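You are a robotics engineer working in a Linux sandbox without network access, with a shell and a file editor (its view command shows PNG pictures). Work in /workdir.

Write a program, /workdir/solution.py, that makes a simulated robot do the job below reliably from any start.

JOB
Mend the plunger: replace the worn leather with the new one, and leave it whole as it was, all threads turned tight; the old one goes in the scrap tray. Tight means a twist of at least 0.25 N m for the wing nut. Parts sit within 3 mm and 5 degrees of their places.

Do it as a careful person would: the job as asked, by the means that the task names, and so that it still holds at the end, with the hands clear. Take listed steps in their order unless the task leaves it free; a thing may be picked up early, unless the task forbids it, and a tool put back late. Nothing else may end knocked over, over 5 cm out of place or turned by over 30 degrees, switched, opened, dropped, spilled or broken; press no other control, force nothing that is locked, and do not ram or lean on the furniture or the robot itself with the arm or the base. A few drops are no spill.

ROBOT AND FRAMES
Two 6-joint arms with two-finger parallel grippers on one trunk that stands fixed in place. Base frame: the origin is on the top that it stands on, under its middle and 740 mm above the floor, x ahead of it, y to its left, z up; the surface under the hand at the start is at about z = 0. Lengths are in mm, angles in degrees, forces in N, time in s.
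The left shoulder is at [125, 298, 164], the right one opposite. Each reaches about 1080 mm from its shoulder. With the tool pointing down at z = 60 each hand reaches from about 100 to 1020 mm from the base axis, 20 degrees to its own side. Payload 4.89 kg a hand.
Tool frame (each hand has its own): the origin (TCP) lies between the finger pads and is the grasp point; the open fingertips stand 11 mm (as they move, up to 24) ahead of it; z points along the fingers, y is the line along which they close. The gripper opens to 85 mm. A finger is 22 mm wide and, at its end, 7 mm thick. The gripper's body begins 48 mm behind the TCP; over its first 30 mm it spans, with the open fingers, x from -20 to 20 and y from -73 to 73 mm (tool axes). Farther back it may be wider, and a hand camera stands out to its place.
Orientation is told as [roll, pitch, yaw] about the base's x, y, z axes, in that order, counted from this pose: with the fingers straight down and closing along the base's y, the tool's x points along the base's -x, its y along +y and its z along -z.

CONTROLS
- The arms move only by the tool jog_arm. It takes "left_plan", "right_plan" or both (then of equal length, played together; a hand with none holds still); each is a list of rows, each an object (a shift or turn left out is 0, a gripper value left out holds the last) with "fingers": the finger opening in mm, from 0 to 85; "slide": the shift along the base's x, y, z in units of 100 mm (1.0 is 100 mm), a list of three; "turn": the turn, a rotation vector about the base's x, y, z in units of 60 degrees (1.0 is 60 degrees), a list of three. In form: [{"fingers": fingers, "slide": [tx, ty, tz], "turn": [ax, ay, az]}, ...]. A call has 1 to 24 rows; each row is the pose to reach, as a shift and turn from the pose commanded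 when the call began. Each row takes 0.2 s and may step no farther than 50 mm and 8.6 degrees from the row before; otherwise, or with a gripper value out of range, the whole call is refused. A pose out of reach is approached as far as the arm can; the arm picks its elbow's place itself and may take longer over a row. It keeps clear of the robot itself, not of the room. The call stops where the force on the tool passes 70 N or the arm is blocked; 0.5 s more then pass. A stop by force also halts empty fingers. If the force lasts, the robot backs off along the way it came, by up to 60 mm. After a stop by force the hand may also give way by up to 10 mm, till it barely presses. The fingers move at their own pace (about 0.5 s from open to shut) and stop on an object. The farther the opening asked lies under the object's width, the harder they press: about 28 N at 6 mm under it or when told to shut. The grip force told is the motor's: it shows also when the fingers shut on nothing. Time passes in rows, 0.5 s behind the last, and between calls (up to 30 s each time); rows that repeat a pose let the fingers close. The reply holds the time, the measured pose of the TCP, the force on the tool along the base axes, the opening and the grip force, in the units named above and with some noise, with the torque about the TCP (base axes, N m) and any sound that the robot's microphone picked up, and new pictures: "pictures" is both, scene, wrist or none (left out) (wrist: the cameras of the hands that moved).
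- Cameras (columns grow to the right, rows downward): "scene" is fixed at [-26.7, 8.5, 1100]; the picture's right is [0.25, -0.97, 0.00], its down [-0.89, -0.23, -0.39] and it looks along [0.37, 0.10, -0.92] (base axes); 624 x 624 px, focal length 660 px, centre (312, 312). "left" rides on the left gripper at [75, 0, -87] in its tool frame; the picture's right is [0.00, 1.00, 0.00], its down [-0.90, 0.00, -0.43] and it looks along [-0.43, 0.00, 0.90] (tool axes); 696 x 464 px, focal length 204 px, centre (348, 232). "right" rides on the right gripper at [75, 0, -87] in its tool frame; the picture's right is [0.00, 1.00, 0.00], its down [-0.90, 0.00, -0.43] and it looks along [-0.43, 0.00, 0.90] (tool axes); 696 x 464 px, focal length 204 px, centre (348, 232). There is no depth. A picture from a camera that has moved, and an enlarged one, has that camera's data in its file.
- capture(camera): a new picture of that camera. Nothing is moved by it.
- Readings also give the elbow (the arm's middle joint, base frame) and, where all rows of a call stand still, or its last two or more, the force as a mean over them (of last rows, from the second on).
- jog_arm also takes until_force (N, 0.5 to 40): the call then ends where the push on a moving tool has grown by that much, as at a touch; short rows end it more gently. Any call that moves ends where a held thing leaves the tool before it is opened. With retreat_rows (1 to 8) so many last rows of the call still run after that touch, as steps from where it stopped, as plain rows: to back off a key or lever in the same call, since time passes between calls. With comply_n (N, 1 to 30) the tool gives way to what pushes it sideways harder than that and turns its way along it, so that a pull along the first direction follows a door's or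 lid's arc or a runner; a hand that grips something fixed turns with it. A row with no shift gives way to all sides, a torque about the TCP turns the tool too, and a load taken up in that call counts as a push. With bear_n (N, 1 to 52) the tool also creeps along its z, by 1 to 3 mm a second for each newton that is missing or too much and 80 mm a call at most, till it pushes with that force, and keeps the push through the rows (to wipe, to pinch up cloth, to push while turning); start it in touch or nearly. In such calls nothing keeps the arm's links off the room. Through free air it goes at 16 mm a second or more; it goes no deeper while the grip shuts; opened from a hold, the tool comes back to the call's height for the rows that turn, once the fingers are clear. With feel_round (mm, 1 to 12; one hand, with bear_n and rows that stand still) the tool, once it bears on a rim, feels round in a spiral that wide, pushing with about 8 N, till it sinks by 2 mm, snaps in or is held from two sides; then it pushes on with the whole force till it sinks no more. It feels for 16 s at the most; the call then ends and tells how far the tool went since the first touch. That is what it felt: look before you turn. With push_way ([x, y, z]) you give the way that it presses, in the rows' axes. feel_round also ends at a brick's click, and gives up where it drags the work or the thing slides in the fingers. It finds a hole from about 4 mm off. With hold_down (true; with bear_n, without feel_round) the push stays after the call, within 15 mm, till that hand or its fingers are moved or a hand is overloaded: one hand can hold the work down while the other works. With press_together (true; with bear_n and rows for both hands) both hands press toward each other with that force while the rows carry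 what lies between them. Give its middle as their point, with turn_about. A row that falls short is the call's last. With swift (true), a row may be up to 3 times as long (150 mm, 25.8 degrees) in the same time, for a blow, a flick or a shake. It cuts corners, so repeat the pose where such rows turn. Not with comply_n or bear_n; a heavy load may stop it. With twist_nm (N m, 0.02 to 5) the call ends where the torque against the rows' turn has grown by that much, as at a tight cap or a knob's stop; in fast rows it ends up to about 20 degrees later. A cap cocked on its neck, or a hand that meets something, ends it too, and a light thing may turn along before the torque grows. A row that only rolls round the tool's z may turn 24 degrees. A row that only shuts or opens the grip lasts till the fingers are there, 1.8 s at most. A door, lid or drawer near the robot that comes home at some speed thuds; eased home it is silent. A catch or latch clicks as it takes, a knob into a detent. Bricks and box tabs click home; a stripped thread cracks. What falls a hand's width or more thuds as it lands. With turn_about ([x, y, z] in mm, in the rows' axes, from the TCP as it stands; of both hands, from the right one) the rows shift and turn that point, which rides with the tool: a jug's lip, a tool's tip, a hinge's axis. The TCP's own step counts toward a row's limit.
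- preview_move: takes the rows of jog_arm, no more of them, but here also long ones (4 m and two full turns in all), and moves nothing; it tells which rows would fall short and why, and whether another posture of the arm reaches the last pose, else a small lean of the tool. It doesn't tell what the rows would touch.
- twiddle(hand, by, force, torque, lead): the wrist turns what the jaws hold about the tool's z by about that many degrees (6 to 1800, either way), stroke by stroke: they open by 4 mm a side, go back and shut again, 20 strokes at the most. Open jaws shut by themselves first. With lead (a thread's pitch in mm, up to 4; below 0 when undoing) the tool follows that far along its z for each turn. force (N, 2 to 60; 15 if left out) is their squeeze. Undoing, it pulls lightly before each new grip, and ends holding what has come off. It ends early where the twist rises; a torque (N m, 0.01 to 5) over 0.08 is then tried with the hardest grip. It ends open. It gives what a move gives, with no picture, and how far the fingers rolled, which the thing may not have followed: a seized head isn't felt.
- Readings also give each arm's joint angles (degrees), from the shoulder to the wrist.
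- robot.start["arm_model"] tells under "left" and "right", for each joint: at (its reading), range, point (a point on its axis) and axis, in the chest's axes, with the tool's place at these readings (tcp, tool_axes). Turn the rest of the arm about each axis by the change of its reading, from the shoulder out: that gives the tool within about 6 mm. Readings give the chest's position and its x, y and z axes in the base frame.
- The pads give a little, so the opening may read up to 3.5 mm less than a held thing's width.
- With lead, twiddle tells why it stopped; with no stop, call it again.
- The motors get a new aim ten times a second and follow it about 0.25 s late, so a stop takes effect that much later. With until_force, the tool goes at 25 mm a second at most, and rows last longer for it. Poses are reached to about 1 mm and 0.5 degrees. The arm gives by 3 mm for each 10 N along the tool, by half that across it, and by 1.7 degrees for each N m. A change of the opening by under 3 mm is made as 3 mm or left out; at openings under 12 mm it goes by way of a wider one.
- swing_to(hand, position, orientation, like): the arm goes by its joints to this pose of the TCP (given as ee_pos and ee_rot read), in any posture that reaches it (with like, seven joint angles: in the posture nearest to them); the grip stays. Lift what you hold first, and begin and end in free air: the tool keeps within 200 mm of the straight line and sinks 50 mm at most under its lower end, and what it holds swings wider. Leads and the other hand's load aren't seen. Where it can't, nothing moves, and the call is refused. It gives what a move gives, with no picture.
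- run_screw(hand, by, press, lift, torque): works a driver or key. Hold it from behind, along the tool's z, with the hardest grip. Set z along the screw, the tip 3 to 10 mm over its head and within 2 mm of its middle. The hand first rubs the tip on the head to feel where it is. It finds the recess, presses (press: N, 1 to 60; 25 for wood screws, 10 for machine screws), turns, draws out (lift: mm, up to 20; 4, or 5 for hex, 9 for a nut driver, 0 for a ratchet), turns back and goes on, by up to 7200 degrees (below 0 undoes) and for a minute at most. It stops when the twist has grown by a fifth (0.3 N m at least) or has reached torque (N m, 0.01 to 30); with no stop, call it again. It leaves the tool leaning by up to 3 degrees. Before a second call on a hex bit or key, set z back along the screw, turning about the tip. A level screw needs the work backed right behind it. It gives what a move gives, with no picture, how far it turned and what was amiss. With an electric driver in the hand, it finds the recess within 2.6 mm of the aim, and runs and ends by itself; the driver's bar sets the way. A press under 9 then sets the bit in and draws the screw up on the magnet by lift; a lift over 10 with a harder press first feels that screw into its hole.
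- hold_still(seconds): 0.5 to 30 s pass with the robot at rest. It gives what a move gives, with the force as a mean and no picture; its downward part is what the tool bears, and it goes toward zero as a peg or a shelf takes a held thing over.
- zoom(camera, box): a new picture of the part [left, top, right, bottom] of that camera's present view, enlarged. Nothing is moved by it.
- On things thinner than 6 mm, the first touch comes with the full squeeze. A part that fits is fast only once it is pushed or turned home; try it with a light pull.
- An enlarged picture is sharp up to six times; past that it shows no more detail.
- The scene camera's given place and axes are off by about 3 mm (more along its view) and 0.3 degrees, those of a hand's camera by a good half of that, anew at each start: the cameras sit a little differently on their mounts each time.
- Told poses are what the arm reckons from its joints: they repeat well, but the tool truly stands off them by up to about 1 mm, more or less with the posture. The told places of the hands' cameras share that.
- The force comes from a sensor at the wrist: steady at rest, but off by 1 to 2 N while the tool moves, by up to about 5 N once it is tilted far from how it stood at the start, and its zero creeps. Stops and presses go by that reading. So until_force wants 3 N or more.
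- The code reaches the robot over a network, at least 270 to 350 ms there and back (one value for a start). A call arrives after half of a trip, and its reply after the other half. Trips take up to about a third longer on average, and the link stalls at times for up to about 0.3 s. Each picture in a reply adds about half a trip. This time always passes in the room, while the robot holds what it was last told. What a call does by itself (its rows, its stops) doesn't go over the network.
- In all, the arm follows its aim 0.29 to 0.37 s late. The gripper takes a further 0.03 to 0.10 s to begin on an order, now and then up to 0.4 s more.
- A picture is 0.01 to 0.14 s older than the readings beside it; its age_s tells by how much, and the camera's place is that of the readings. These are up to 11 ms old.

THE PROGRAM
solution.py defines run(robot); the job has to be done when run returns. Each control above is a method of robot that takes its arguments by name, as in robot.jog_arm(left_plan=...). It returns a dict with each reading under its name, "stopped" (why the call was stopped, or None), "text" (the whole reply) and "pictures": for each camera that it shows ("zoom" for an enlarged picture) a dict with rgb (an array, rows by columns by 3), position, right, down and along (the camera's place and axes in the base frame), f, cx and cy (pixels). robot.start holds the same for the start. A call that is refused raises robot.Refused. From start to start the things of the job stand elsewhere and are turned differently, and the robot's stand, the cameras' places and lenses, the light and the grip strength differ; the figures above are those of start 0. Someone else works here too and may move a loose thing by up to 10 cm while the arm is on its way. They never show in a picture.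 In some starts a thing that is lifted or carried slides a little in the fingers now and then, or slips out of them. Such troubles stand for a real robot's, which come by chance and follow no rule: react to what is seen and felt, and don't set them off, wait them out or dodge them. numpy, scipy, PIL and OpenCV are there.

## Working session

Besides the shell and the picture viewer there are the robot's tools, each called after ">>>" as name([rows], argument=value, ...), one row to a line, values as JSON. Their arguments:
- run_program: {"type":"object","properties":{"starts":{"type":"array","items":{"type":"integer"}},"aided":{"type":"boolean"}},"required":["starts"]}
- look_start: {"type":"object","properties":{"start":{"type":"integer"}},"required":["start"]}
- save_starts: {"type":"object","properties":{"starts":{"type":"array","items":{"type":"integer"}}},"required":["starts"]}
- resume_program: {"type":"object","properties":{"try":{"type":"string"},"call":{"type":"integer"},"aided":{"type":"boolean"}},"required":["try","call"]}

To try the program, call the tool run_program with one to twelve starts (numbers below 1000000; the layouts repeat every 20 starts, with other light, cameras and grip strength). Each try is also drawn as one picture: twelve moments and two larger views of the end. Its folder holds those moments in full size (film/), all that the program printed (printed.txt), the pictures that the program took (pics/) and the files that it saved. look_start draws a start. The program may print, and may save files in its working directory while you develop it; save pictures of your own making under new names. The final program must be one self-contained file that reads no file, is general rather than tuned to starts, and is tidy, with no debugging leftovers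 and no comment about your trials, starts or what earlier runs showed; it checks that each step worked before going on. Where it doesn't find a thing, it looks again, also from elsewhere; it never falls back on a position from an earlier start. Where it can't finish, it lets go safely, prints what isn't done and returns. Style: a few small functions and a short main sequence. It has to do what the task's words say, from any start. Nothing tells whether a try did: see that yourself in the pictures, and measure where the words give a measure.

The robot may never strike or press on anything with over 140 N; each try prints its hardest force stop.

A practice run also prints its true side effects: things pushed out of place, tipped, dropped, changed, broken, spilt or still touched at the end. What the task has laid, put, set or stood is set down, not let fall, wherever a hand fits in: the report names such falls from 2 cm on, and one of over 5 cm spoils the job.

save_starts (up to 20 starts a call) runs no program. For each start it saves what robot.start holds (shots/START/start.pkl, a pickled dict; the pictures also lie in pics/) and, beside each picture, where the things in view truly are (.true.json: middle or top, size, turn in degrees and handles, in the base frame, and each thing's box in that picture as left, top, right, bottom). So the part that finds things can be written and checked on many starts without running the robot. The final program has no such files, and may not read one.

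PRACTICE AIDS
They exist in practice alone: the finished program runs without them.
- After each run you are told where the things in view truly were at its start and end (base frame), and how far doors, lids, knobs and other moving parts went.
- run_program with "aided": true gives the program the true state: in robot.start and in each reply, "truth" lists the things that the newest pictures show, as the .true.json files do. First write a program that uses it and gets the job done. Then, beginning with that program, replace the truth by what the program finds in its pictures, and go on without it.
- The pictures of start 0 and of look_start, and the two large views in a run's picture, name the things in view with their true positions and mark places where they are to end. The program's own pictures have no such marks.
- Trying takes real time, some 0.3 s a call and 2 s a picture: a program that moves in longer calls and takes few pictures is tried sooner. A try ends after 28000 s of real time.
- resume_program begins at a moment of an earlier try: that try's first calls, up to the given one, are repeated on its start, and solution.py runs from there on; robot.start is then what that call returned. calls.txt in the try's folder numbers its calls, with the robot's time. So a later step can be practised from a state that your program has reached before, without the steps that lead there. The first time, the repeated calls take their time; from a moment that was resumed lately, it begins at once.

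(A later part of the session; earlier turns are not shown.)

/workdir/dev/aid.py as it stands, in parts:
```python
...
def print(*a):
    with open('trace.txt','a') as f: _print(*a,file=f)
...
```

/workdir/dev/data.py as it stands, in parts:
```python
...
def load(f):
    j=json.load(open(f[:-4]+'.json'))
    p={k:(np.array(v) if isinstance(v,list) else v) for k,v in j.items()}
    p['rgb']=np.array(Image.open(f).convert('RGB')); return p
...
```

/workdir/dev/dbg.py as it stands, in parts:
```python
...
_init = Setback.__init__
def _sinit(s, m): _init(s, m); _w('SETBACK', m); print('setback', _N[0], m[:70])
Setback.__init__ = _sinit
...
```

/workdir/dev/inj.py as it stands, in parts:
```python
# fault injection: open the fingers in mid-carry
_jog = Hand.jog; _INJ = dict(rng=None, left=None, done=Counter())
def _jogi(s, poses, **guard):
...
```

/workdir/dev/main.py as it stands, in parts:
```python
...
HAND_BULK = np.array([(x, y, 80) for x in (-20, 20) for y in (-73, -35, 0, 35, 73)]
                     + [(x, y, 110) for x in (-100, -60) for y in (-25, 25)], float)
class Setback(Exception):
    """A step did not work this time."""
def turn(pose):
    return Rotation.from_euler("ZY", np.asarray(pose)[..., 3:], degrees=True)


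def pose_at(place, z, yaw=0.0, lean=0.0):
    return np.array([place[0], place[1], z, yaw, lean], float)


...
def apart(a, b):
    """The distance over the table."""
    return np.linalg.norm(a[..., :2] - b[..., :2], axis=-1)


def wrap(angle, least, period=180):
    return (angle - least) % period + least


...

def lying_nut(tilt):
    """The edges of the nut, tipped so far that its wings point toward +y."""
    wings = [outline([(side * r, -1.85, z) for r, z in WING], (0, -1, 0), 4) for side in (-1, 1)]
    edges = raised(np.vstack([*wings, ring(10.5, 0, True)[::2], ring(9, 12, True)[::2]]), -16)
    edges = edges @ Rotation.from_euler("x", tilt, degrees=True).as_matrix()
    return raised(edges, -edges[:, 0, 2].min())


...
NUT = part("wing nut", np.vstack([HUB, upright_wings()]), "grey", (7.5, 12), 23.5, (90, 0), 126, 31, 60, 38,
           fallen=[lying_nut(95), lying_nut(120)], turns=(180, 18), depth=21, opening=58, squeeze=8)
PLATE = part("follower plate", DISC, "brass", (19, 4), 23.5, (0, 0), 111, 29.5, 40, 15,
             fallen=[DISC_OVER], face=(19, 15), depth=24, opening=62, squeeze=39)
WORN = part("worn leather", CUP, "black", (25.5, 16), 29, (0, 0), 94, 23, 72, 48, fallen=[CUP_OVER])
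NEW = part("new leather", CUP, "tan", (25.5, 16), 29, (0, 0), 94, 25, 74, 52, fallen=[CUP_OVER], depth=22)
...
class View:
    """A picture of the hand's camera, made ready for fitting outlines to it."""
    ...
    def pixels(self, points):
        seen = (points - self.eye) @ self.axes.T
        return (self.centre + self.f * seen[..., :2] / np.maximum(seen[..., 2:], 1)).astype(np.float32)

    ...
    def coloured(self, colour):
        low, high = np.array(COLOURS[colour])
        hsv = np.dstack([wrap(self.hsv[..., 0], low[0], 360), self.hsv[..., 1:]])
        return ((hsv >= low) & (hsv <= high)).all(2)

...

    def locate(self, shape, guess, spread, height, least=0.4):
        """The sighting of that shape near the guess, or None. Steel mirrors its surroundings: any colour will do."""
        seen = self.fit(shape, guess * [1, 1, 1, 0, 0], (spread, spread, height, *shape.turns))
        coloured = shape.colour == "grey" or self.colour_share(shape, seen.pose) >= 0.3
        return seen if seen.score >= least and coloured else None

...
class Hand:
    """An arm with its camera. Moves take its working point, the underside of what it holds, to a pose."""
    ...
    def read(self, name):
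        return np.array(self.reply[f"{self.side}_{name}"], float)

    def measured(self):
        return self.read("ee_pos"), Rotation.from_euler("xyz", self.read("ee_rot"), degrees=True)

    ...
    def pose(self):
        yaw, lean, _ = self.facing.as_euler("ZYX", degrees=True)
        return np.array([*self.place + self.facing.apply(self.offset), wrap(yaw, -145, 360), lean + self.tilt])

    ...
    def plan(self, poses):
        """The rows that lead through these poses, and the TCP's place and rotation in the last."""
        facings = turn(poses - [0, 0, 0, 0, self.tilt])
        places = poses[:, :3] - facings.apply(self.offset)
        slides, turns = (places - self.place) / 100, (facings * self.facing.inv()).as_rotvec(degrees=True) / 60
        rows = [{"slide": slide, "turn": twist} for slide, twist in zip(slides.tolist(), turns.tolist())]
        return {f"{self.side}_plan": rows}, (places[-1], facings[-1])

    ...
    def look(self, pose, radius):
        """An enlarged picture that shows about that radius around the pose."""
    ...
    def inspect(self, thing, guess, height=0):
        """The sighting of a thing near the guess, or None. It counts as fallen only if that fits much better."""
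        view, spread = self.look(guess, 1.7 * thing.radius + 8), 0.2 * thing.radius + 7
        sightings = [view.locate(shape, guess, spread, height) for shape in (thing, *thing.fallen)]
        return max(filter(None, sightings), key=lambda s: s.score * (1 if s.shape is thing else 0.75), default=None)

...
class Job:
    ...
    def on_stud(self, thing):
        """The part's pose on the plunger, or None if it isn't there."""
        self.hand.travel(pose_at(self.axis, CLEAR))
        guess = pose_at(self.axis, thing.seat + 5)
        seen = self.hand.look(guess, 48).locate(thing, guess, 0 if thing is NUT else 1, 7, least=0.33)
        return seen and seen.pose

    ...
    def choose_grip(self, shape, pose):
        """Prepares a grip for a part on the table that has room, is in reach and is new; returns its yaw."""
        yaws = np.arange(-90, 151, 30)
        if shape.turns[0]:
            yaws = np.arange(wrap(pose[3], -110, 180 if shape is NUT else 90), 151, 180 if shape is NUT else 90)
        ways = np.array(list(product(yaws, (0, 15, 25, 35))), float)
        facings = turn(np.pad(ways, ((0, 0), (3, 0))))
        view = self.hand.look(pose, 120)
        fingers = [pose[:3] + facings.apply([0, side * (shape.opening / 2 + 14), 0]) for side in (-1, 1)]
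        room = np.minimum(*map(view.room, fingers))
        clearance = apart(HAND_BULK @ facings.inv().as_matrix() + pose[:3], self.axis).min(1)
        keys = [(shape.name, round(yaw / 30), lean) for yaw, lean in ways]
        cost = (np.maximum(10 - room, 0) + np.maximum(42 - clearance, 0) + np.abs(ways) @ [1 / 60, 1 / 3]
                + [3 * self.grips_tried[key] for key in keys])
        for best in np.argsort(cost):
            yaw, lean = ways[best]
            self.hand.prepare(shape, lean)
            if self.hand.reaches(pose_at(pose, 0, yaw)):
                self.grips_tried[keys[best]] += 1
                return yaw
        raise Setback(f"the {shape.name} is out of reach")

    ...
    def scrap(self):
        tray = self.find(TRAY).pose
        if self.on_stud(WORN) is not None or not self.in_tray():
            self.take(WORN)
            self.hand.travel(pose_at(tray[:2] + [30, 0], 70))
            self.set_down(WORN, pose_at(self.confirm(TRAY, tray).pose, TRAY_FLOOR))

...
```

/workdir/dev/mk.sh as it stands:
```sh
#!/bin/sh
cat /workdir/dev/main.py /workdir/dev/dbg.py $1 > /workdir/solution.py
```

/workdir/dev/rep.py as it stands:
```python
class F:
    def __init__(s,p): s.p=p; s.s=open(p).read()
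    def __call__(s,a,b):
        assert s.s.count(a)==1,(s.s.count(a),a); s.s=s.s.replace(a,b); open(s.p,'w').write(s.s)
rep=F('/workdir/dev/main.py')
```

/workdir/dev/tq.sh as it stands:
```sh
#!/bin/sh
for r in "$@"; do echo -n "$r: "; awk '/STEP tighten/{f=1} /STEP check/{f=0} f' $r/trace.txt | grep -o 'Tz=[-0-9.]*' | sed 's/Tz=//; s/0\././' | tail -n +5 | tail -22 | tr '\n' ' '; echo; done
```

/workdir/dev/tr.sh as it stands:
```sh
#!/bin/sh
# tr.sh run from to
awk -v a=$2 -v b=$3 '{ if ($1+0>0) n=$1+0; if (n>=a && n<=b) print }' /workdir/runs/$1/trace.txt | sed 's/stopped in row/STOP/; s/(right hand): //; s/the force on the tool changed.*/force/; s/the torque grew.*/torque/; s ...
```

```bash
cd /workdir; T(){ sh dev/tr.sh $1 $2 $3 200 | grep -v preview | sed 's/ Tz=[-0-9.]*//; s/ t=[0-9.]*//; s/\.0\b//g' | cut -c1-160; }; T 035_start58 149 158; echo; T 035_start54 205 211; echo; T 035_start56 402 411; echo; T 035_start59 335 339;  T 035_start59 300 470 | grep -B3 SETB | grep -E "SEE|SETB" | head -24
```

```text
149 pic20 SEE worn leather [255.4 -51.   93.8   0.    0. ] s=0.80 c=1.00 true [255, -51, 103] -93 tilt 0
150 pic21 SEE worn leather [255.4 -51.   93.5   0.    0. ] s=0.79 c=1.00 true [255, -51, 103] -93 tilt 0
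151 n=2 {'f': 72} p=[255.5,-49.8,188.6] r=[0,0,0.1] F=[0,0.2,0.4] gap=72 g=0.1
152 n=3  p=[255.4,-50.6,148.9] r=[0,0,0.1] F=[-0.1,0.2,1.2] gap=72 g=0
153 n=9 {'until_force': 10} p=[255.5,-50.6,116.8] r=[-0.1,0,0.1] F=[0.2,-0.2,0.3] gap=72 g=0
154 n=2 {'f': 48} p=[255.5,-50.6,116.8] r=[-0.1,0,0.1] F=[0.2,-0.1,0.8] gap=58 g=30.2
155 n=14 {'until_force': 12} p=[256.6,-48.7,127.1] r=[-1.9,-0.4,0.2] F=[-4,9.1,27.7] gap=56.3 g=24.6 stops so far: 1, the hardest at 120 N STOP 1 the force on t
SETBACK something is in the way of the hand
156 n=10  p=[254.6,-53.4,180.9] r=[1.4,-0.1,0.1] F=[0.2,0.2,0.1] gap=47.6 g=0.1 stops so far: 1, the hardest at 120 N STOP 3 the held thing left the tool; 
SETBACK a part slipped out of the fingers
157 n=2 {'f': 61.6} p=[254.8,-53.4,180.9] r=[1.4,0,0.1] F=[0.3,0.2,-0.1] gap=61.6 g=0 stops so far: 1, the hardest at 120 N
158 n=3 {'until_force': 12} p=[254.6,-52.5,188] r=[-0.1,0,0.1] F=[0.1,-0.2,0] gap=61.6 g=0.1 stops so far: 1, the hardest at 120 N

205 n=13 {'until_force': 12} p=[222.9,-188.4,119.3] r=[0.1,0,-0.1] F=[0.3,-0.5,0.1] gap=73.8 g=0.1
206 n=12 {'until_force': 12} p=[222.9,-188.2,65.3] r=[0.1,0,-0.1] F=[0,-0.3,0.3] gap=73.8 g=0
207 pic46 SEE new leather [ 222.  -187.    -0.1    0.     0. ] s=1.06 c=1.00 true [222, -186, 9] -121 tilt 0
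207 pic46 SEE new leather (fallen) [ 225.1 -186.9    8.3    0.     0. ] s=0.37 c=0.42 true [222, -186, 9] -121 tilt 0
208 n=2 {'f': 74} p=[222.8,-188.2,65.3] r=[0.1,0,-0.1] F=[0.1,-0.3,0.4] gap=73.8 g=0.1
209 n=2  p=[221.9,-187.1,56.7] r=[0.1,0,-0.1] F=[-0.2,-0.3,0.4] gap=73.8 g=0.1
210 n=9 {'until_force': 10} p=[223,-186.3,42.8] r=[0.6,-0.3,0.3] F=[-0.4,-1.1,2.5] gap=74.5 g=0.6 STOP 7 force
SETBACK something is in the way of the fingers at the new leather
211 n=2 {'f': 85} p=[221.8,-187.5,41.6] r=[0,-0.3,-0.3] F=[-0.4,0,0.2] gap=85 g=0.1

402 n=2 {'f': 38} p=[255.3,-0.2,158.5] r=[0,-0.2,179.8] F=[0.3,-0.2,1] gap=46.8 g=33.5
403 n=19 {'twist_nm': 0.13} p=[254.5,-0,157.7] r=[0,0.1,0] F=[-3.3,0.3,0.7] gap=46.8 g=33.6
404 n=2 {'f': 60} p=[255.5,-0.3,157.4] r=[0,0.2,0] F=[0,-0.5,0.3] gap=60 g=0
405 n=10  p=[255.5,-0.2,157.1] r=[-0.1,-0.2,-179.9] F=[0.1,-0.3,0.6] gap=60 g=0.2
406 n=2 {'f': 38} p=[255.5,-0.2,157.4] r=[-0.1,-0.2,180] F=[0.1,0.1,0.6] gap=46.8 g=32.8
407 n=19 {'twist_nm': 0.13} p=[254.3,-0.1,157] r=[-0.1,0.2,6.2] F=[0.5,1.1,0.7] gap=46.8 g=33.4 STOP 18 torque
408 n=2 {'f': 60} p=[254.3,-0.1,157] r=[-0.2,0.2,7.2] F=[0.7,-0.3,0.1] gap=60 g=0.1
409 n=3  p=[254.9,-0.3,188.2] r=[0,0.1,0.7] F=[0.3,-0.2,0.2] gap=60 g=0.1
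410 pic98 SEE wing nut [254.8  -0.  128.    6.8   0. ] s=0.67 c=1.00 true [255, 0, 139] 97 tilt 0
SETBACK the wing nut did not run down the thread
411 n=2 {'f': 74} p=[254.6,-0.3,187.9] r=[0,0.1,0.8] F=[0.2,-0.7,0.2] gap=74 g=0.1

335 pic91 SEE wing nut [183.  175.4  10.8  31.3   0. ] s=0.22 c=0.25 true [191, 158, 13] -96 tilt 97
335 pic91 SEE wing nut (fallen) [185.  161.9   6.   85.7 -18.1] s=0.62 c=0.33 true [191, 158, 13] -96 tilt 97
335 pic91 SEE wing nut (fallen) [184.9 161.3  11.8  89.  -23.3] s=0.44 c=0.42 true [191, 158, 13] -96 tilt 97
336 n=2 {'f': 58} p=[187.1,161.1,61] r=[0.1,0.2,-6.2] F=[0.2,0.5,-0.2] gap=58.1 g=0
337 n=2  p=[185.3,162,52.9] r=[0.1,0.2,-4.4] F=[0.5,0.5,-0.1] gap=58.1 g=0
338 n=9 {'until_force': 10} p=[184.6,162.1,40] r=[0.1,0.1,-4.4] F=[-0.3,0.6,1.2] gap=58.1 g=0.1 STOP 6 force
SETBACK something is in the way of the fingers at the wing nut
339 n=2 {'f': 72.1} p=[184.7,162.3,39.2] r=[0.1,0.1,-4.4] F=[0.3,0.3,-0.6] gap=72 g=0
307 pic74 SEE wing nut [225.4 -55.8   0.  -90.    0. ] s=0.30 c=0.50 true [191, 158, 13] -96 tilt 97
307 pic74 SEE wing nut (fallen) [ 232.   -70.7    0.  -188.1   21.3] s=0.35 c=0.00 true [191, 158, 13] -96 tilt 97
307 pic74 SEE wing nut (fallen) [ 221.3  -66.1    0.  -190.4    0. ] s=0.31 c=0.33 true [191, 158, 13] -96 tilt 97
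SETBACK the wing nut is not where it should be
320 pic85 SEE wing nut [ 176.5 -114.7    0.    67.4   -0. ] s=0.27 c=0.17 true [191, 158, 13] -96 tilt 97
320 pic85 SEE wing nut (fallen) [ 189.  -132.4    0.    -9.8   11.5] s=0.35 c=0.33 true [191, 158, 13] -96 tilt 97
320 pic85 SEE wing nut (fallen) [ 190.4 -135.8    0.    -5.3   -0.9] s=0.36 c=0.17 true [191, 158, 13] -96 tilt 97
SETBACK the wing nut is not where it should be
SETBACK something is in the way of the fingers at the wing nut
378 pic100 SEE wing nut [ 368.3 -500.1    0.    86.8    0. ] s=0.04 c=1.00 true [374, -480, 77] 145 tilt 90
378 pic100 SEE wing nut (fallen) [ 374.4 -497.9    0.  -154.9    3. ] s=0.14 c=1.00 true [374, -480, 77] 145 tilt 90
378 pic100 SEE wing nut (fallen) [ 374.2 -494.     0.  -151.4   23.1] s=0.12 c=1.00 true [374, -480, 77] 145 tilt 90
SETBACK the wing nut is not where it should be
401 pic115 SEE wing nut [ 209.1 -137.7    0.   -87.    -0. ] s=0.29 c=0.17 true [273, -97, 330] 180 tilt 90
401 pic115 SEE wing nut (fallen) [ 188.  -133.2    0.    -0.9    9.2] s=0.37 c=0.25 true [273, -97, 330] 180 tilt 90
401 pic115 SEE wing nut (fallen) [ 189.4 -135.8    0.    -0.6    0.3] s=0.38 c=0.17 true [273, -97, 330] 180 tilt 90
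SETBACK the wing nut is not where it should be
440 pic140 SEE wing nut [ 134.6 -108.7    2.     0.6    0. ] s=0.20 c=0.75 true [150, -96, 48] 178 tilt 90
440 pic140 SEE wing nut (fallen) [ 152.6 -127.3    3.6  -98.1  -33.3] s=0.32 c=0.00 true [150, -96, 48] 178 tilt 90
440 pic140 SEE wing nut (fallen) [ 144.1 -128.4   -6.  -128.1  -40. ] s=0.35 c=0.33 true [150, -96, 48] 178 tilt 90
SETBACK the wing nut is not where it should be
455 pic145 SEE wing nut [223.2 -69.6   0.   14.    0. ] s=0.24 c=0.17 true [304, -43, 331] 180 tilt 90
455 pic145 SEE wing nut (fallen) [234.9 -69.8   0.  166.5  20.4] s=0.37 c=0.00 true [304, -43, 331] 180 tilt 90
455 pic145 SEE wing nut (fallen) [ 232.2  -66.5    0.  -183.    25.1] s=0.30 c=0.08 true [304, -43, 331] 180 tilt 90
```

```bash
cd /workdir; grep "^155 " runs/035_start58/trace.txt | cut -c100-400; grep -h -A1 "{'f': 48.0}" runs/03[25]_*/trace.txt | grep -v '^--' | sed 's/ Tz=[-0-9.]*//; s/ t=[0-9.]*//; s/ r=[^ ]*//' | cut -c1-120 | grep "'f'" | head -12; cat > dev/t9.py <<'E'
import sys,json,glob; sys.path.insert(0,'/workdir/dev')
from main import *
from PIL import Image
ims=[]
for run,n in (('035_start54',45),('035_start54',46),('035_start58',21),('035_start58',23)):
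    pics=sorted(glob.glob(f'runs/{run}/pics/*_zoom.png'))
    d=json.load(open(pics[n-1][:-3]+'json')); d['rgb']=np.array(Image.open(pics[n-1]).convert('RGB'))
    im=d['rgb'].copy()
    if n==45:
        v=View(d,np.array(d['position']),np.median(im.reshape(-1,3),0))
        bare = v.coloured("grey") & (cv2.dilate(v.contrast, np.ones((3, 3))) < 0.2)
        im[~bare]=im[~bare]//2+[100,0,100]
        for q in v.pixels(np.array([[222,-186+s*51,0.] for s in (-1,1)])): cv2.circle(im,tuple(int(a) for a in q),4,(0,255,0),-1)
    ims.append(cv2.resize(im,(522,348)))
cv2.imwrite('pics/m.png',np.vstack([np.hstack(ims[:2]),np.hstack(ims[2:])])[...,::-1])
E
python3 dev/t9.py
```

```text
0.09 gap=56.3 g=24.6 stops so far: 1, the hardest at 120 N stopped in row 1 (right hand): the force on the tool passed its limit at 120 N (the readin
169 n=2 {'f': 48.0} p=[254.3,49.4,116.4] F=[-0.2,-0.3,1.2] gap=58.1 g=23.5
163 n=2 {'f': 48.0} p=[205.3,0.6,117.4] F=[-0.5,-0.2,0.8] gap=58.0 g=37.6
161 n=2 {'f': 48.0} p=[305.4,0.3,116.5] F=[0.0,-0.5,0.6] gap=58.0 g=31.6
151 n=2 {'f': 48.0} p=[155.0,-0.9,116.3] F=[-1.2,-0.1,0.9] gap=58.4 g=24.1
152 n=2 {'f': 48.0} p=[305.5,-100.1,117.2] F=[0.2,-0.7,1.3] gap=58.1 g=25.1
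165 n=2 {'f': 48.0} p=[255.2,-99.3,117.1] F=[0.5,-1.0,0.0] gap=58.0 g=39.2
158 n=2 {'f': 48.0} p=[255.0,-0.5,116.3] F=[-0.4,0.0,0.6] gap=58.5 g=30.3
148 n=2 {'f': 48.0} p=[204.9,1.0,117.0] F=[0.6,-0.9,-0.3] gap=58.4 g=27.5
154 n=2 {'f': 48.0} p=[255.5,-50.6,116.8] F=[0.2,-0.1,0.8] gap=58.0 g=30.2
174 n=2 {'f': 48.0} p=[256.0,-50.1,116.0] F=[0.0,0.0,0.6] gap=58.0 g=29.1 stops so far: 1, the hardest at 120 N
177 n=2 {'f': 48.0} p=[204.8,-100.0,116.6] F=[0.2,0.2,0.4] gap=58.1 g=39.0
```

View /workdir/pics/m.png

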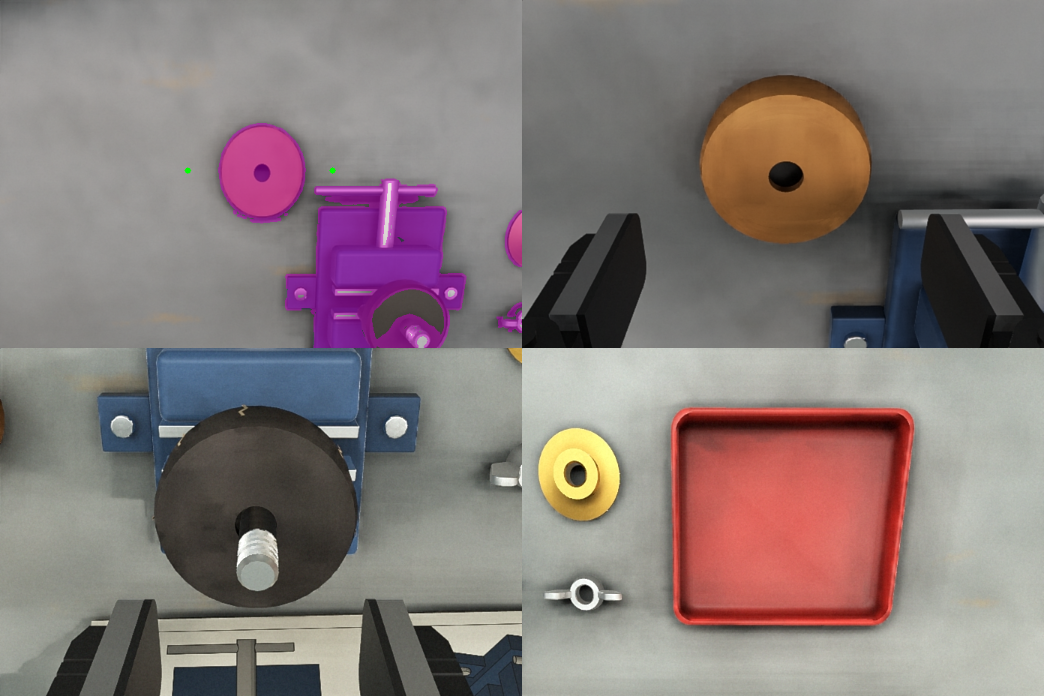

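```bash
cd /workdir; grep "^STEP scrap" runs/035_start58/trace.txt; sed -n 153,157p runs/035_start58/calls.txt | cut -c1-300; cat > dev/e8.py <<'E'
def run(robot):
    rows=[{"slide":[0,0,0.0492*(k+1)]} for k in range(13)]
    r=robot.jog_arm(right_plan=rows+rows[-1:], until_force=12, pictures='wrist')
    print(r['text'][-900:])
    print([ (a['name'],a['centre'],a['tilt']) for a in r['truth'] if 'worn' in a['name']])
E
sh dev/mk.sh dev/e8.py
```

```text
STEP scrap axis [255.5 -50.1] mount [-72.8   0.2  84.7] grey [196. 198. 188.]
153 352.7 s jog_arm
154 354.4 s jog_arm
155 355.3 s jog_arm
156 356.9 s jog_arm
157 358.5 s jog_arm
```

>>> resume_program(try="runs/035_start58", call=154, aided=true)

```text
start 58: the program ran to its end; ended at 356 s after 1 calls; force stops 1, the hardest at 120 N; side effects: wp cup old is still touched; picture: runs/036_start58/film.png
truly, at the start (base frame, mm): new leather middle [251.0, -188.0, 9.0], turned 124.0 degrees; follower plate middle [255.0, -50.0, 119.0], turned -90.0 degrees; wing nut middle [255.0, -50.0, 138.0], turned -90.0 degrees; worn leather middle [255.0, -50.0, 103.0], turned -90.0 degrees; scrap top [235.0, 190.0, 4.0], turned -90.0 degrees; leaflet middle [444.0, 81.0, 133.0], turned -88.0 degrees; grease tin middle [690.0, -530.0, 25.0], turned -90.0 degrees
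truly, at the end (base frame, mm): new leather middle [251.0, -188.0, 9.0], turned 124.0 degrees; follower plate middle [210.0, 70.0, 8.0], turned -93.0 degrees; wing nut middle [274.0, 70.0, 12.0], turned -91.0 degrees; worn leather middle [255.0, -50.0, 106.0], turned -87.0 degrees; scrap top [235.0, 190.0, 4.0], turned -90.0 degrees; leaflet middle [444.0, 81.0, 133.0], turned -88.0 degrees; scrap tray middle [235.0, 190.0, 14.0], turned -90.0 degrees
t_ee_rot: [0.0, 0.2, 99.9]
left_ft_force: [1.0, 0.3, 0.6]
left_torque: [-0.03, 0.14, -0.01]
left_finger_gap: 85.1
left_gripper_force: 0.1
left_joint angles: [-130.6, -10.6, 0.0, 84.3, 73.6, 90.1, -30.7]
left_elbow: [116.0, 364.9, 581.9]
right_ee_pos: [256.6, -48.6, 127.3]
right_ee_rot: [-1.9, -0.4, 0.2]
right_ft_force: [-4.0, 9.1, 27.7]
right_torque: [-0.81, 0.05, -0.09]
right_finger_gap: 56.3
right_gripper_force: 24.4
right_joint angles: [44.5, -2.8, 0.0, 126.5, 122.6, 91.6, 44.3]
right_elbow: [40.2, -430.1, 589.0]
right joints allow a turn about the tool's z of: [130.0, -210.0]
chest position: [-0.2, -0.1, 164.0]
chest axes: [[1.0, 0.0, 0.0002], [0.0, 1.0, -0.0001], [-0.0002, 0.0001, 1.0]]
stops so far: 1, the hardest at 120 N
stopped in row 1 (right hand): the force on the tool passed its limit at 120 N (the readings are from after the stop); the commanded pose is now the measured one
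[('worn leather', [255.0, -50.0, 106.0], 8)]
```

```bash
cd /workdir; cat > dev/e8.py <<'E'
def run(robot):
    def S(r): print(r['time'],r['right_ee_pos'],r['right_ee_rot'],r['right_ft_force'],r['right_finger_gap'],r['right_gripper_force'],r['stopped'],[ (a['centre'],a['yaw'],a['tilt']) for a in robot.capture(camera='right')['truth'] if 'worn' in a['name']])
    S(robot.hold_still(seconds=1))
    for k in range(9):
        r=robot.jog_arm(right_plan=[{"slide":[0,0,0.01]}], until_force=12); S(r)
        if r['stopped']: break
E
sh dev/mk.sh dev/e8.py
```

```text
(no output)
```

>>> resume_program(try="runs/035_start58", call=154, aided=true)

```text
start 58: the program ran to its end; ended at 372 s after 20 calls; force stops 1, the hardest at 120 N; side effects: wp cup old is still touched; picture: runs/037_start58/film.png
truly, at the start (base frame, mm): new leather middle [251.0, -188.0, 9.0], turned 124.0 degrees; follower plate middle [255.0, -50.0, 119.0], turned -90.0 degrees; wing nut middle [255.0, -50.0, 138.0], turned -90.0 degrees; worn leather middle [255.0, -50.0, 103.0], turned -90.0 degrees; scrap top [235.0, 190.0, 4.0], turned -90.0 degrees; leaflet middle [444.0, 81.0, 133.0], turned -88.0 degrees; grease tin middle [690.0, -530.0, 25.0], turned -90.0 degrees
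truly, at the end (base frame, mm): new leather middle [251.0, -188.0, 9.0], turned 124.0 degrees; follower plate middle [210.0, 70.0, 8.0], turned -93.0 degrees; wing nut middle [274.0, 70.0, 12.0], turned -91.0 degrees; worn leather middle [255.0, -50.0, 107.0], turned -87.0 degrees; scrap top [235.0, 190.0, 4.0], turned -90.0 degrees; leaflet middle [444.0, 81.0, 133.0], turned -88.0 degrees; scrap tray middle [235.0, 190.0, 14.0], turned -90.0 degrees
355.3 [256.4, -48.7, 127.2] [-1.9, -0.4, 0.2] [-3.9, 9.1, 27.7] 56.3 24.9 stopped (right hand): the force on the tool passed its limit at 120 N (the readings are from after the stop); the commanded pose is now the measured one [([255.0, -50.0, 106.0], -87.0, 9)]
357.1 [256.5, -48.9, 127.7] [-0.9, -0.4, 0.2] [-1.8, 7.2, 25.5] 56.3 26.3 None [([255.0, -50.0, 106.0], -87.0, 9)]
358.9 [256.7, -49.0, 127.9] [-0.8, -0.5, 0.2] [0.6, 9.9, 22.2] 56.3 26.0 None [([255.0, -50.0, 106.0], -87.0, 9)]
360.6 [256.7, -49.0, 127.9] [-0.8, -0.4, 0.2] [-0.5, 8.2, 19.9] 56.3 27.4 None [([255.0, -50.0, 106.0], -87.0, 9)]
362.4 [256.7, -49.0, 127.9] [-0.8, -0.3, 0.1] [-0.8, 8.1, 20.0] 56.3 26.6 None [([255.0, -50.0, 106.0], -87.0, 9)]
364.2 [256.7, -49.0, 127.9] [-0.7, -0.3, 0.2] [-0.2, 8.4, 17.5] 56.3 26.7 None [([255.0, -50.0, 106.0], -87.0, 9)]
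365.9 [256.7, -49.0, 128.0] [-0.7, -0.3, 0.2] [0.1, 8.9, 14.8] 56.3 26.3 None [([255.0, -50.0, 106.0], -87.0, 9)]
367.7 [256.7, -49.0, 128.1] [-0.6, -0.3, 0.2] [0.7, 9.2, 12.2] 56.3 26.5 None [([255.0, -50.0, 106.0], -87.0, 9)]
369.5 [256.7, -49.1, 128.1] [-0.6, -0.3, 0.2] [1.4, 9.6, 9.7] 56.3 26.7 None [([255.0, -50.0, 106.0], -87.0, 9)]
371.2 [256.7, -49.1, 128.2] [-0.5, -0.3, 0.2] [1.9, 9.9, 6.7] 56.3 27.0 None [([255.0, -50.0, 107.0], -87.0, 10)]
```

```bash
cd /workdir; cat > dev/e8.py <<'E'
def run(robot):
    def S(r): print(r['time'],r['right_ee_pos'],r['right_ee_rot'],r['right_ft_force'],r['right_finger_gap'],r['right_gripper_force'],(r['stopped'] or '')[20:75],[ (a['centre'],a['yaw'],a['tilt']) for a in robot.capture(camera='right')['truth'] if 'worn' in a['name']])
    r=robot.jog_arm(right_plan=[{"fingers":54.0}]*2); print(r['time'],r['right_finger_gap'],r['right_gripper_force'])
    S(robot.hold_still(seconds=1))
    S(robot.hold_still(seconds=2))
    S(robot.jog_arm(right_plan=[{"slide":[0,0,0.05*k]} for k in range(1,13)], until_force=12))
E
sh dev/mk.sh dev/e8.py
```

```text
(no output)
```

>>> resume_program(try="runs/035_start58", call=153, aided=true)

```text
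start 58: the program ran to its end; ended at 364 s after 7 calls; force stops 0; side effects: wp cup old is still touched; picture: runs/038_start58/film.png
truly, at the start (base frame, mm): new leather middle [251.0, -188.0, 9.0], turned 124.0 degrees; follower plate middle [255.0, -50.0, 119.0], turned -90.0 degrees; wing nut middle [255.0, -50.0, 138.0], turned -90.0 degrees; worn leather middle [255.0, -50.0, 103.0], turned -90.0 degrees; scrap top [235.0, 190.0, 4.0], turned -90.0 degrees; leaflet middle [444.0, 81.0, 133.0], turned -88.0 degrees; grease tin middle [690.0, -530.0, 25.0], turned -90.0 degrees
truly, at the end (base frame, mm): new leather middle [251.0, -188.0, 9.0], turned 124.0 degrees; follower plate middle [210.0, 70.0, 8.0], turned -93.0 degrees; wing nut middle [274.0, 70.0, 12.0], turned -91.0 degrees; worn leather middle [254.0, -50.0, 163.0], turned -93.0 degrees; scrap top [235.0, 190.0, 4.0], turned -90.0 degrees; leaflet middle [444.0, 81.0, 133.0], turned -88.0 degrees; scrap tray middle [235.0, 190.0, 14.0], turned -90.0 degrees
354.4 58.0 11.8
356.2 [255.3, -50.6, 116.5] [-0.1, 0.0, 0.1] [0.3, -0.2, 0.8] 58.0 11.2  [([255.0, -50.0, 103.0], -93.0, 0)]
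359.6 [255.3, -50.6, 116.5] [-0.1, 0.0, 0.1] [0.2, -0.1, 0.7] 58.0 11.4  [([255.0, -50.0, 103.0], -93.0, 0)]
363.5 [255.3, -50.7, 177.0] [0.0, 0.0, 0.1] [0.2, 0.1, 0.1] 58.0 11.1  [([254.0, -50.0, 163.0], -93.0, 0)]
```

```bash
cd /workdir; sed -i 's/"fingers":54.0/"fingers":48.0/' dev/e8.py; sh dev/mk.sh dev/e8.py
```

```text
(no output)
```

>>> resume_program(try="runs/035_start58", call=153, aided=true)

```text
start 58: the program ran to its end; ended at 362 s after 7 calls; force stops 1, the hardest at 120 N; side effects: wp cup old is still touched; picture: runs/039_start58/film.png
truly, at the start (base frame, mm): new leather middle [251.0, -188.0, 9.0], turned 124.0 degrees; follower plate middle [255.0, -50.0, 119.0], turned -90.0 degrees; wing nut middle [255.0, -50.0, 138.0], turned -90.0 degrees; worn leather middle [255.0, -50.0, 103.0], turned -90.0 degrees; scrap top [235.0, 190.0, 4.0], turned -90.0 degrees; leaflet middle [444.0, 81.0, 133.0], turned -88.0 degrees; grease tin middle [690.0, -530.0, 25.0], turned -90.0 degrees
truly, at the end (base frame, mm): new leather middle [251.0, -188.0, 9.0], turned 124.0 degrees; follower plate middle [210.0, 70.0, 8.0], turned -93.0 degrees; wing nut middle [274.0, 70.0, 12.0], turned -91.0 degrees; worn leather middle [255.0, -50.0, 106.0], turned -85.0 degrees; scrap top [235.0, 190.0, 4.0], turned -90.0 degrees; leaflet middle [444.0, 81.0, 133.0], turned -88.0 degrees; scrap tray middle [235.0, 190.0, 14.0], turned -90.0 degrees
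354.4 58.0 30.7
355.3 [256.8, -48.6, 127.2] [-1.9, -0.4, 0.2] [-3.9, 9.1, 27.7] 56.3 24.4 : the force on the tool passed its limit at 120 N (the  [([255.0, -50.0, 106.0], -87.0, 9)]
358.7 [257.0, -48.8, 127.7] [-1.0, -0.4, 0.2] [-2.1, 6.9, 28.6] 56.3 26.5  [([255.0, -50.0, 106.0], -87.0, 9)]
361.1 [256.2, -46.5, 132.4] [0.2, -0.1, 0.1] [-4.5, 6.0, 7.6] 49.3 6.0 ght hand): the force on the tool changed by as much as  [([255.0, -50.0, 106.0], -85.0, 7)]
```

```bash
cd /workdir; python3 - <<'E'
import sys; sys.path.insert(0,'dev')
from rep import *
rep("94, 23, 72, 48,","94, 23, 72, 54,")
rep("pose_at(tray[:2] + [30, 0], 70)","pose_at(tray[:2] + [10, 0], 70)")
rep('''        sightings = [view.locate(shape, guess, spread, height) for shape in (thing, *thing.fallen)]
''','''        sightings = [view.locate(thing, guess, spread, height, 0.4),
                     *(view.locate(shape, guess, spread, height, 0.48) for shape in thing.fallen)]
''')
rep("height, least=0.4):","height, least):")
rep("7, least=0.33)","7, 0.33)")
rep('''        yaws = np.arange(-90, 151, 30)
        if shape.turns[0]:
            yaws = np.arange(wrap(pose[3], -110, 180 if shape is NUT else 90), 151, 180 if shape is NUT else 90)
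        ways = np.array(list(product(yaws, (0, 15, 25, 35))), float)
        facings = turn(np.pad(ways, ((0, 0), (3, 0))))
        view = self.hand.look(pose, 120)
        fingers = [pose[:3] + facings.apply([0, side * (shape.opening / 2 + 14), 0]) for side in (-1, 1)]
        room = np.minimum(*map(view.room, fingers))
        clearance = apart(HAND_BULK @ facings.inv().as_matrix() + pose[:3], self.axis).min(1)
        keys = [(shape.name, round(yaw / 30), lean) for yaw, lean in ways]
        cost = (np.maximum(10 - room, 0) + np.maximum(42 - clearance, 0) + np.abs(ways) @ [1 / 60, 1 / 3]
                + [3 * self.grips_tried[key] for key in keys])
''','''        lying_nut = shape.turns[1] > 0
        spacing = 180 if shape is NUT else 90 if lying_nut else 30
        ways = np.array(list(product(np.arange(wrap(pose[3], -110, spacing), 151, spacing), (0, 15, 25, 35))))
        facings = turn(np.pad(ways, ((0, 0), (3, 0))))
        fingers = facings.apply([0, max(shape.opening / 2, shape.radius) + 14, 0])
        view = self.hand.look(pose, 120)
        room = np.minimum(view.room(pose[:3] + fingers), view.room(pose[:3] - fingers))
        clearance = apart(HAND_BULK @ facings.inv().as_matrix() + pose[:3], self.axis).min(1)
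        between_wings = lying_nut * np.abs(np.cos(np.radians(ways[:, 0] - pose[3])))     # a finger may wedge there
        keys = [(shape.name, round(yaw / 30), lean) for yaw, lean in ways]
        cost = (np.maximum(16 - room, 0) + np.maximum(42 - clearance, 0) + np.abs(ways) @ [1 / 60, 1 / 3]
                + 12 * between_wings + [4 * self.grips_tried[key] for key in keys])
''')
rep("def lying_nut(tilt)","def tipped_nut(tilt)")
rep("[lying_nut(95), lying_nut(120)]","[tipped_nut(95), tipped_nut(120)]")
E
python3 - <<'E'
p='/workdir/dev/inj.py'; s=open(p).read()
# spread the drops evenly over the parts, by one random row of one carry
s=s[:s.index('_jog = Hand.jog')]+'''_jog = Hand.jog; _INJ = dict(rng=None); _AX = [None]
def _jogi(s, poses, **guard):
    if _INJ['rng'] is None:
        g = _INJ['rng'] = np.random.default_rng(int(abs(s.robot.start['right_ee_pos'][1]) * 10))
        _INJ['left'] = {NUT.name: [int(g.integers(0, 34))], PLATE.name: [int(g.integers(0, 30))], WORN.name: [int(g.integers(0, 20))], NEW.name: [int(g.integers(0, 12))]}
    left = _INJ['left'][s.load.name] if s.load else None
    if left and 'bear_n' not in guard and 'until_force' not in guard and not (apart(s.pose, _AX[0]) < 3 and apart(poses[-1], _AX[0]) < 3):
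        if left[0] < len(poses):
            rows, (place, facing) = s.plan(poses[:left[0] + 1]); key = f'{s.side}_plan'
            rows[key][-1]['fingers'] = float(min(s.read('finger_gap') + 14, 85)); rows[key] += [rows[key][-1]] * 2
            if len(rows[key]) <= 24:
                s.reply = s.robot.jog_arm(**rows); s.place, s.facing = s.measured(); left.pop(0)
                raise Setback(f'INJECTED {s.load.name[:5]} at {(s.pose[:3] - [*_AX[0], 0]).round()}')
        else: left[0] -= len(poses)
    return _jog(s, poses, **guard)
Hand.jog = _jogi
_per2 = Job.persist
def _persist2(s, *a): _AX[0] = s.axis; return _per2(s, *a)
Job.persist = _persist2
'''
open(p,'w').write(s)
p='/workdir/dev/dbg.py'; s=open(p).read()
s=s.replace("print('setback', _N[0], m[:70])","print(_N[0], m.replace('the ','').replace('is not where it should be','gone').replace('INJECTED','INJ')[:50], end='; ')")
open(p,'w').write(s)
E
sh dev/mk.sh dev/inj.py; python3 -c "import solution"; awk 'length>120' dev/main.py
```

```text
(no output)
```

>>> run_program(starts=[60,61,62,63,64,65,66,67], aided=true)

```text
start 60: the program ran to its end; ended at 1170 s after 577 calls; force stops 0; side effects: none; picture: runs/040_start60/film.png
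truly, at the start (base frame, mm): new leather middle [378.0, -57.0, 9.0], turned -79.0 degrees; follower plate middle [255.0, 50.0, 119.0], turned -90.0 degrees; wing nut middle [255.0, 50.0, 138.0], turned -90.0 degrees; worn leather middle [255.0, 50.0, 103.0], turned -90.0 degrees; leaflet middle [591.0, -67.0, 133.0], turned -85.0 degrees
truly, at the end (base frame, mm): new leather middle [255.0, 50.0, 103.0], turned 136.0 degrees; follower plate middle [255.0, 50.0, 119.0], turned -93.0 degrees; wing nut middle [359.0, -499.0, 8.0], turned 56.0 degrees
125 INJ follo at [-45. 119.  88.]; 163 INJ worn  at [ -9. 229.  92.]; 212 INJ new l at [ 25. -22. 157.]; 393 wing nut does not go onto stud; 399 INJ wing  at [ 58. 122. 310.]; 464 right arm did not get where it was sent; 476 right arm did not get where it was sent; 490 right arm did not get where it was sent; 504 right arm did not get where it was sent; 518 right arm did not get where it was sent; 531 right arm did not get where it was sent; 545 right arm did not get where it was sent; 560 right arm did not get where it was sent; 575 right arm did not get where it was sent; Stopped, as the right arm did not get where it was sent. Not done: screw on the wing nut; turn the wing nut tight; check the work.

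start 61: the program ran to its end; ended at 1113 s after 555 calls; force stops 0; side effects: none; picture: runs/040_start61/film.png
truly, at the start (base frame, mm): new leather middle [165.0, -63.0, 9.0], turned 173.0 degrees; follower plate middle [305.0, -50.0, 119.0], turned -90.0 degrees; wing nut middle [305.0, -50.0, 138.0], turned -90.0 degrees; worn leather middle [305.0, -50.0, 103.0], turned -90.0 degrees; scrap top [285.0, 190.0, 4.0], turned -90.0 degrees; leaflet middle [545.0, -35.0, 133.0], turned -102.0 degrees; scrap tray middle [285.0, 190.0, 14.0], turned -90.0 degrees
truly, at the end (base frame, mm): new leather middle [305.0, -50.0, 103.0], turned 172.0 degrees; follower plate middle [305.0, -49.0, 119.0], turned 75.0 degrees; wing nut middle [356.0, -497.0, 9.0], turned -124.0 degrees; worn leather middle [292.0, 229.0, 13.0], turned -131.0 degrees; scrap top [280.0, 220.0, 4.0], turned -80.0 degrees
102 INJ wing  at [ 14.  91. 158.]; 155 INJ follo at [ -2.  31. 158.]; 186 INJ worn  at [ -7. 155. 158.]; 298 something is in way of fingers at follower plate; 425 right arm did not get where it was sent; 440 right arm did not get where it was sent; 454 right arm did not get where it was sent; 470 right arm did not get where it was sent; 484 right arm did not get where it was sent; 499 right arm did not get where it was sent; 512 right arm did not get where it was sent; 525 right arm did not get where it was sent; 539 right arm did not get where it was sent; 553 right arm did not get where it was sent; Stopped, as the right arm did not get where it was sent. Not done: screw on the wing nut; turn the wing nut tight; check the work.

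start 62: the program ran to its end; ended at 835 s after 433 calls; force stops 0; side effects: none; picture: runs/040_start62/film.png
truly, at the start (base frame, mm): new leather middle [321.0, -54.0, 9.0], turned 50.0 degrees; follower plate middle [205.0, 0.0, 119.0], turned -90.0 degrees; wing nut middle [205.0, 0.0, 138.0], turned -90.0 degrees; worn leather middle [205.0, 0.0, 103.0], turned -90.0 degrees; scrap top [185.0, 240.0, 4.0], turned -90.0 degrees; leaflet middle [540.0, -28.0, 133.0], turned -77.0 degrees
truly, at the end (base frame, mm): new leather middle [205.0, 1.0, 103.0], turned 49.0 degrees; follower plate middle [205.0, 1.0, 119.0], turned -90.0 degrees; wing nut middle [205.0, 0.0, 139.0], turned 70.0 degrees; worn leather middle [185.0, 243.0, 13.0], turned -90.0 degrees; scrap top [185.0, 240.0, 4.0], turned -90.0 degrees; scrap tray middle [185.0, 240.0, 14.0], turned -90.0 degrees
108 INJ wing  at [ 20. 121.  71.]; 196 INJ new l at [117. -55. 158.]; 257 INJ follo at [-45. 120. 111.]; The plunger is mended.

start 63: the program ran to its end; ended at 1159 s after 603 calls; force stops 0; side effects: wp cup old was dropped, not set down; picture: runs/040_start63/film.png
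truly, at the start (base frame, mm): new leather middle [193.0, -94.0, 9.0], turned 21.0 degrees; follower plate middle [305.0, -100.0, 119.0], turned -90.0 degrees; wing nut middle [305.0, -100.0, 138.0], turned -90.0 degrees; worn leather middle [305.0, -100.0, 103.0], turned -90.0 degrees; scrap top [285.0, 140.0, 4.0], turned -90.0 degrees; leaflet middle [620.0, -103.0, 133.0], turned -107.0 degrees; scrap tray middle [285.0, 140.0, 14.0], turned -90.0 degrees
truly, at the end (base frame, mm): new leather middle [306.0, -100.0, 103.0], turned 27.0 degrees; follower plate middle [306.0, -100.0, 119.0], turned -92.0 degrees; wing nut middle [305.0, -100.0, 139.0], turned 69.0 degrees; worn leather middle [295.0, 140.0, 13.0], turned -94.0 degrees; scrap top [285.0, 140.0, 4.0], turned -90.0 degrees; scrap tray middle [285.0, 140.0, 14.0], turned -90.0 degrees; leaflet middle [620.0, -103.0, 133.0], turned -107.0 degrees
139 INJ follo at [-44. 121.  36.]; 174 INJ worn  at [-11. 240.  69.]; 226 INJ new l at [ -0.   1. 158.]; 374 INJ wing  at [  5.  30. 158.]; 415 wing nut gone; 451 wing nut gone; The plunger is mended.

start 64: the program ran to its end; ended at 1461 s after 736 calls; force stops 0; side effects: none; picture: runs/040_start64/film.png
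truly, at the start (base frame, mm): new leather middle [154.0, -163.0, 9.0], turned 83.0 degrees; follower plate middle [305.0, -150.0, 119.0], turned -90.0 degrees; wing nut middle [305.0, -150.0, 138.0], turned -90.0 degrees; worn leather middle [305.0, -150.0, 103.0], turned -90.0 degrees; scrap top [285.0, 90.0, 4.0], turned -90.0 degrees; leaflet middle [557.0, -146.0, 133.0], turned -107.0 degrees; grease tin middle [740.0, -630.0, 25.0], turned -90.0 degrees; scrap tray middle [285.0, 90.0, 14.0], turned -90.0 degrees
truly, at the end (base frame, mm): new leather middle [306.0, -150.0, 117.0], turned 79.0 degrees; follower plate middle [304.0, -150.0, 119.0], turned -105.0 degrees; wing nut middle [305.0, -150.0, 139.0], turned 69.0 degrees; worn leather middle [270.0, 115.0, 13.0], turned -7.0 degrees; scrap top [285.0, 90.0, 4.0], turned -90.0 degrees; leaflet middle [557.0, -146.0, 133.0], turned -107.0 degrees; scrap tray middle [285.0, 90.0, 14.0], turned -90.0 degrees
104 a part slipped out of fingers; 141 a part slipped out of fingers; 161 INJ follo at [-35. 120.  53.]; 191 INJ worn  at [ -5. 103. 158.]; 278 INJ new l at [  0.   0. 158.]; 296 new leather gone; 352 new leather does not sit on plunger; 372 new leather does not sit on plunger; 407 new leather does not sit on plunger; 508 INJ wing  at [ 24.  94. 158.]; 569 wing nut does not go onto stud; 707 new leather is not in its place; 710 new leather is not in its place; 713 new leather is not in its place; 716 new leather is not in its place; 719 new leather is not in its place; 722 new leather is not in its place; 725 new leather is not in its place; 728 new leather is not in its place; 731 new leather is not in its place; 734 new leather is not in its place; Stopped, as the new leather is not in its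 place. Not done: check the work.

start 65: the program ran to its end; ended at 1041 s after 560 calls; force stops 0; side effects: none; picture: runs/040_start65/film.png
truly, at the start (base frame, mm): new leather middle [135.0, -258.0, 9.0], turned -35.0 degrees; follower plate middle [205.0, -100.0, 119.0], turned -90.0 degrees; wing nut middle [205.0, -100.0, 138.0], turned -90.0 degrees; worn leather middle [205.0, -100.0, 103.0], turned -90.0 degrees; scrap top [185.0, 140.0, 4.0], turned -90.0 degrees; leaflet middle [504.0, -230.0, 133.0], turned -100.0 degrees; grease tin middle [640.0, -580.0, 25.0], turned -90.0 degrees
truly, at the end (base frame, mm): new leather middle [205.0, -100.0, 103.0], turned -37.0 degrees; follower plate middle [205.0, -100.0, 119.0], turned -104.0 degrees; wing nut middle [205.0, -100.0, 139.0], turned 51.0 degrees; worn leather middle [193.0, 142.0, 13.0], turned -97.0 degrees; scrap top [185.0, 140.0, 4.0], turned -90.0 degrees; scrap tray middle [185.0, 140.0, 14.0], turned -90.0 degrees
135 INJ follo at [ 85. 125.  37.]; 174 INJ worn  at [-15. 241.  55.]; 245 INJ new l at [ -70. -158.  134.]; 323 a part slipped out of fingers; 348 a part slipped out of fingers; 415 INJ wing  at [ 20. 119. 111.]; The plunger is mended.

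start 66: the program ran to its end; ended at 1463 s after 723 calls; force stops 0; side effects: none; picture: runs/040_start66/film.png
truly, at the start (base frame, mm): new leather middle [97.0, -191.0, 9.0], turned -126.0 degrees; follower plate middle [205.0, -100.0, 119.0], turned -90.0 degrees; wing nut middle [205.0, -100.0, 138.0], turned -90.0 degrees; worn leather middle [205.0, -100.0, 103.0], turned -90.0 degrees; scrap top [185.0, 140.0, 4.0], turned -90.0 degrees; grease tin middle [640.0, -580.0, 25.0], turned -90.0 degrees; leaflet middle [447.0, 11.0, 133.0], turned -98.0 degrees
truly, at the end (base frame, mm): new leather middle [206.0, -100.0, 103.0], turned -120.0 degrees; follower plate middle [205.0, -100.0, 119.0], turned -90.0 degrees; wing nut middle [205.0, -100.0, 139.0], turned 55.0 degrees; worn leather middle [178.0, 146.0, 13.0], turned -161.0 degrees; scrap top [175.0, 147.0, 4.0], turned -90.0 degrees; scrap tray middle [175.0, 147.0, 14.0], turned -90.0 degrees; leaflet middle [447.0, 11.0, 133.0], turned -98.0 degrees
103 INJ wing  at [ 20. 120. 106.]; 136 INJ follo at [ 65. 114. 141.]; 165 a part slipped out of fingers; 183 INJ worn  at [ -6. 138. 158.]; 269 INJ new l at [-109.  -90.   87.]; 372 something is in way of fingers at wing nut; 402 something is in way of fingers at wing nut; 430 something is in way of fingers at wing nut; 456 something is in way of fingers at wing nut; 485 wing nut is not in fingers; 508 something is in way of fingers at wing nut; 531 something is in way of fingers at wing nut; 555 something is in way of fingers at wing nut; 581 wing nut is not in fingers; The plunger is mended.

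start 67: the program ran to its end; ended at 1044 s after 530 calls; force stops 0; side effects: none; picture: runs/040_start67/film.png
truly, at the start (base frame, mm): new leather middle [63.0, -152.0, 9.0], turned -51.0 degrees; follower plate middle [305.0, -100.0, 119.0], turned -90.0 degrees; wing nut middle [305.0, -100.0, 138.0], turned -90.0 degrees; worn leather middle [305.0, -100.0, 103.0], turned -90.0 degrees; scrap top [285.0, 140.0, 4.0], turned -90.0 degrees; leaflet middle [595.0, -107.0, 133.0], turned -74.0 degrees; scrap tray middle [285.0, 140.0, 14.0], turned -90.0 degrees
truly, at the end (base frame, mm): new leather middle [304.0, -100.0, 103.0], turned -53.0 degrees; follower plate middle [306.0, -100.0, 119.0], turned -104.0 degrees; wing nut middle [305.0, -100.0, 139.0], turned 72.0 degrees; worn leather middle [293.0, 162.0, 13.0], turned 138.0 degrees; scrap top [276.0, 154.0, 4.0], turned -89.0 degrees; scrap tray middle [276.0, 154.0, 14.0], turned -89.0 degrees; leaflet middle [595.0, -107.0, 133.0], turned -74.0 degrees
102 INJ wing  at [ 10.  60. 158.]; 149 INJ follo at [ 20. 120. 106.]; 181 INJ worn  at [ -6. 145. 158.]; 266 INJ new l at [-243.  -52.  112.]; The plunger is mended.
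```

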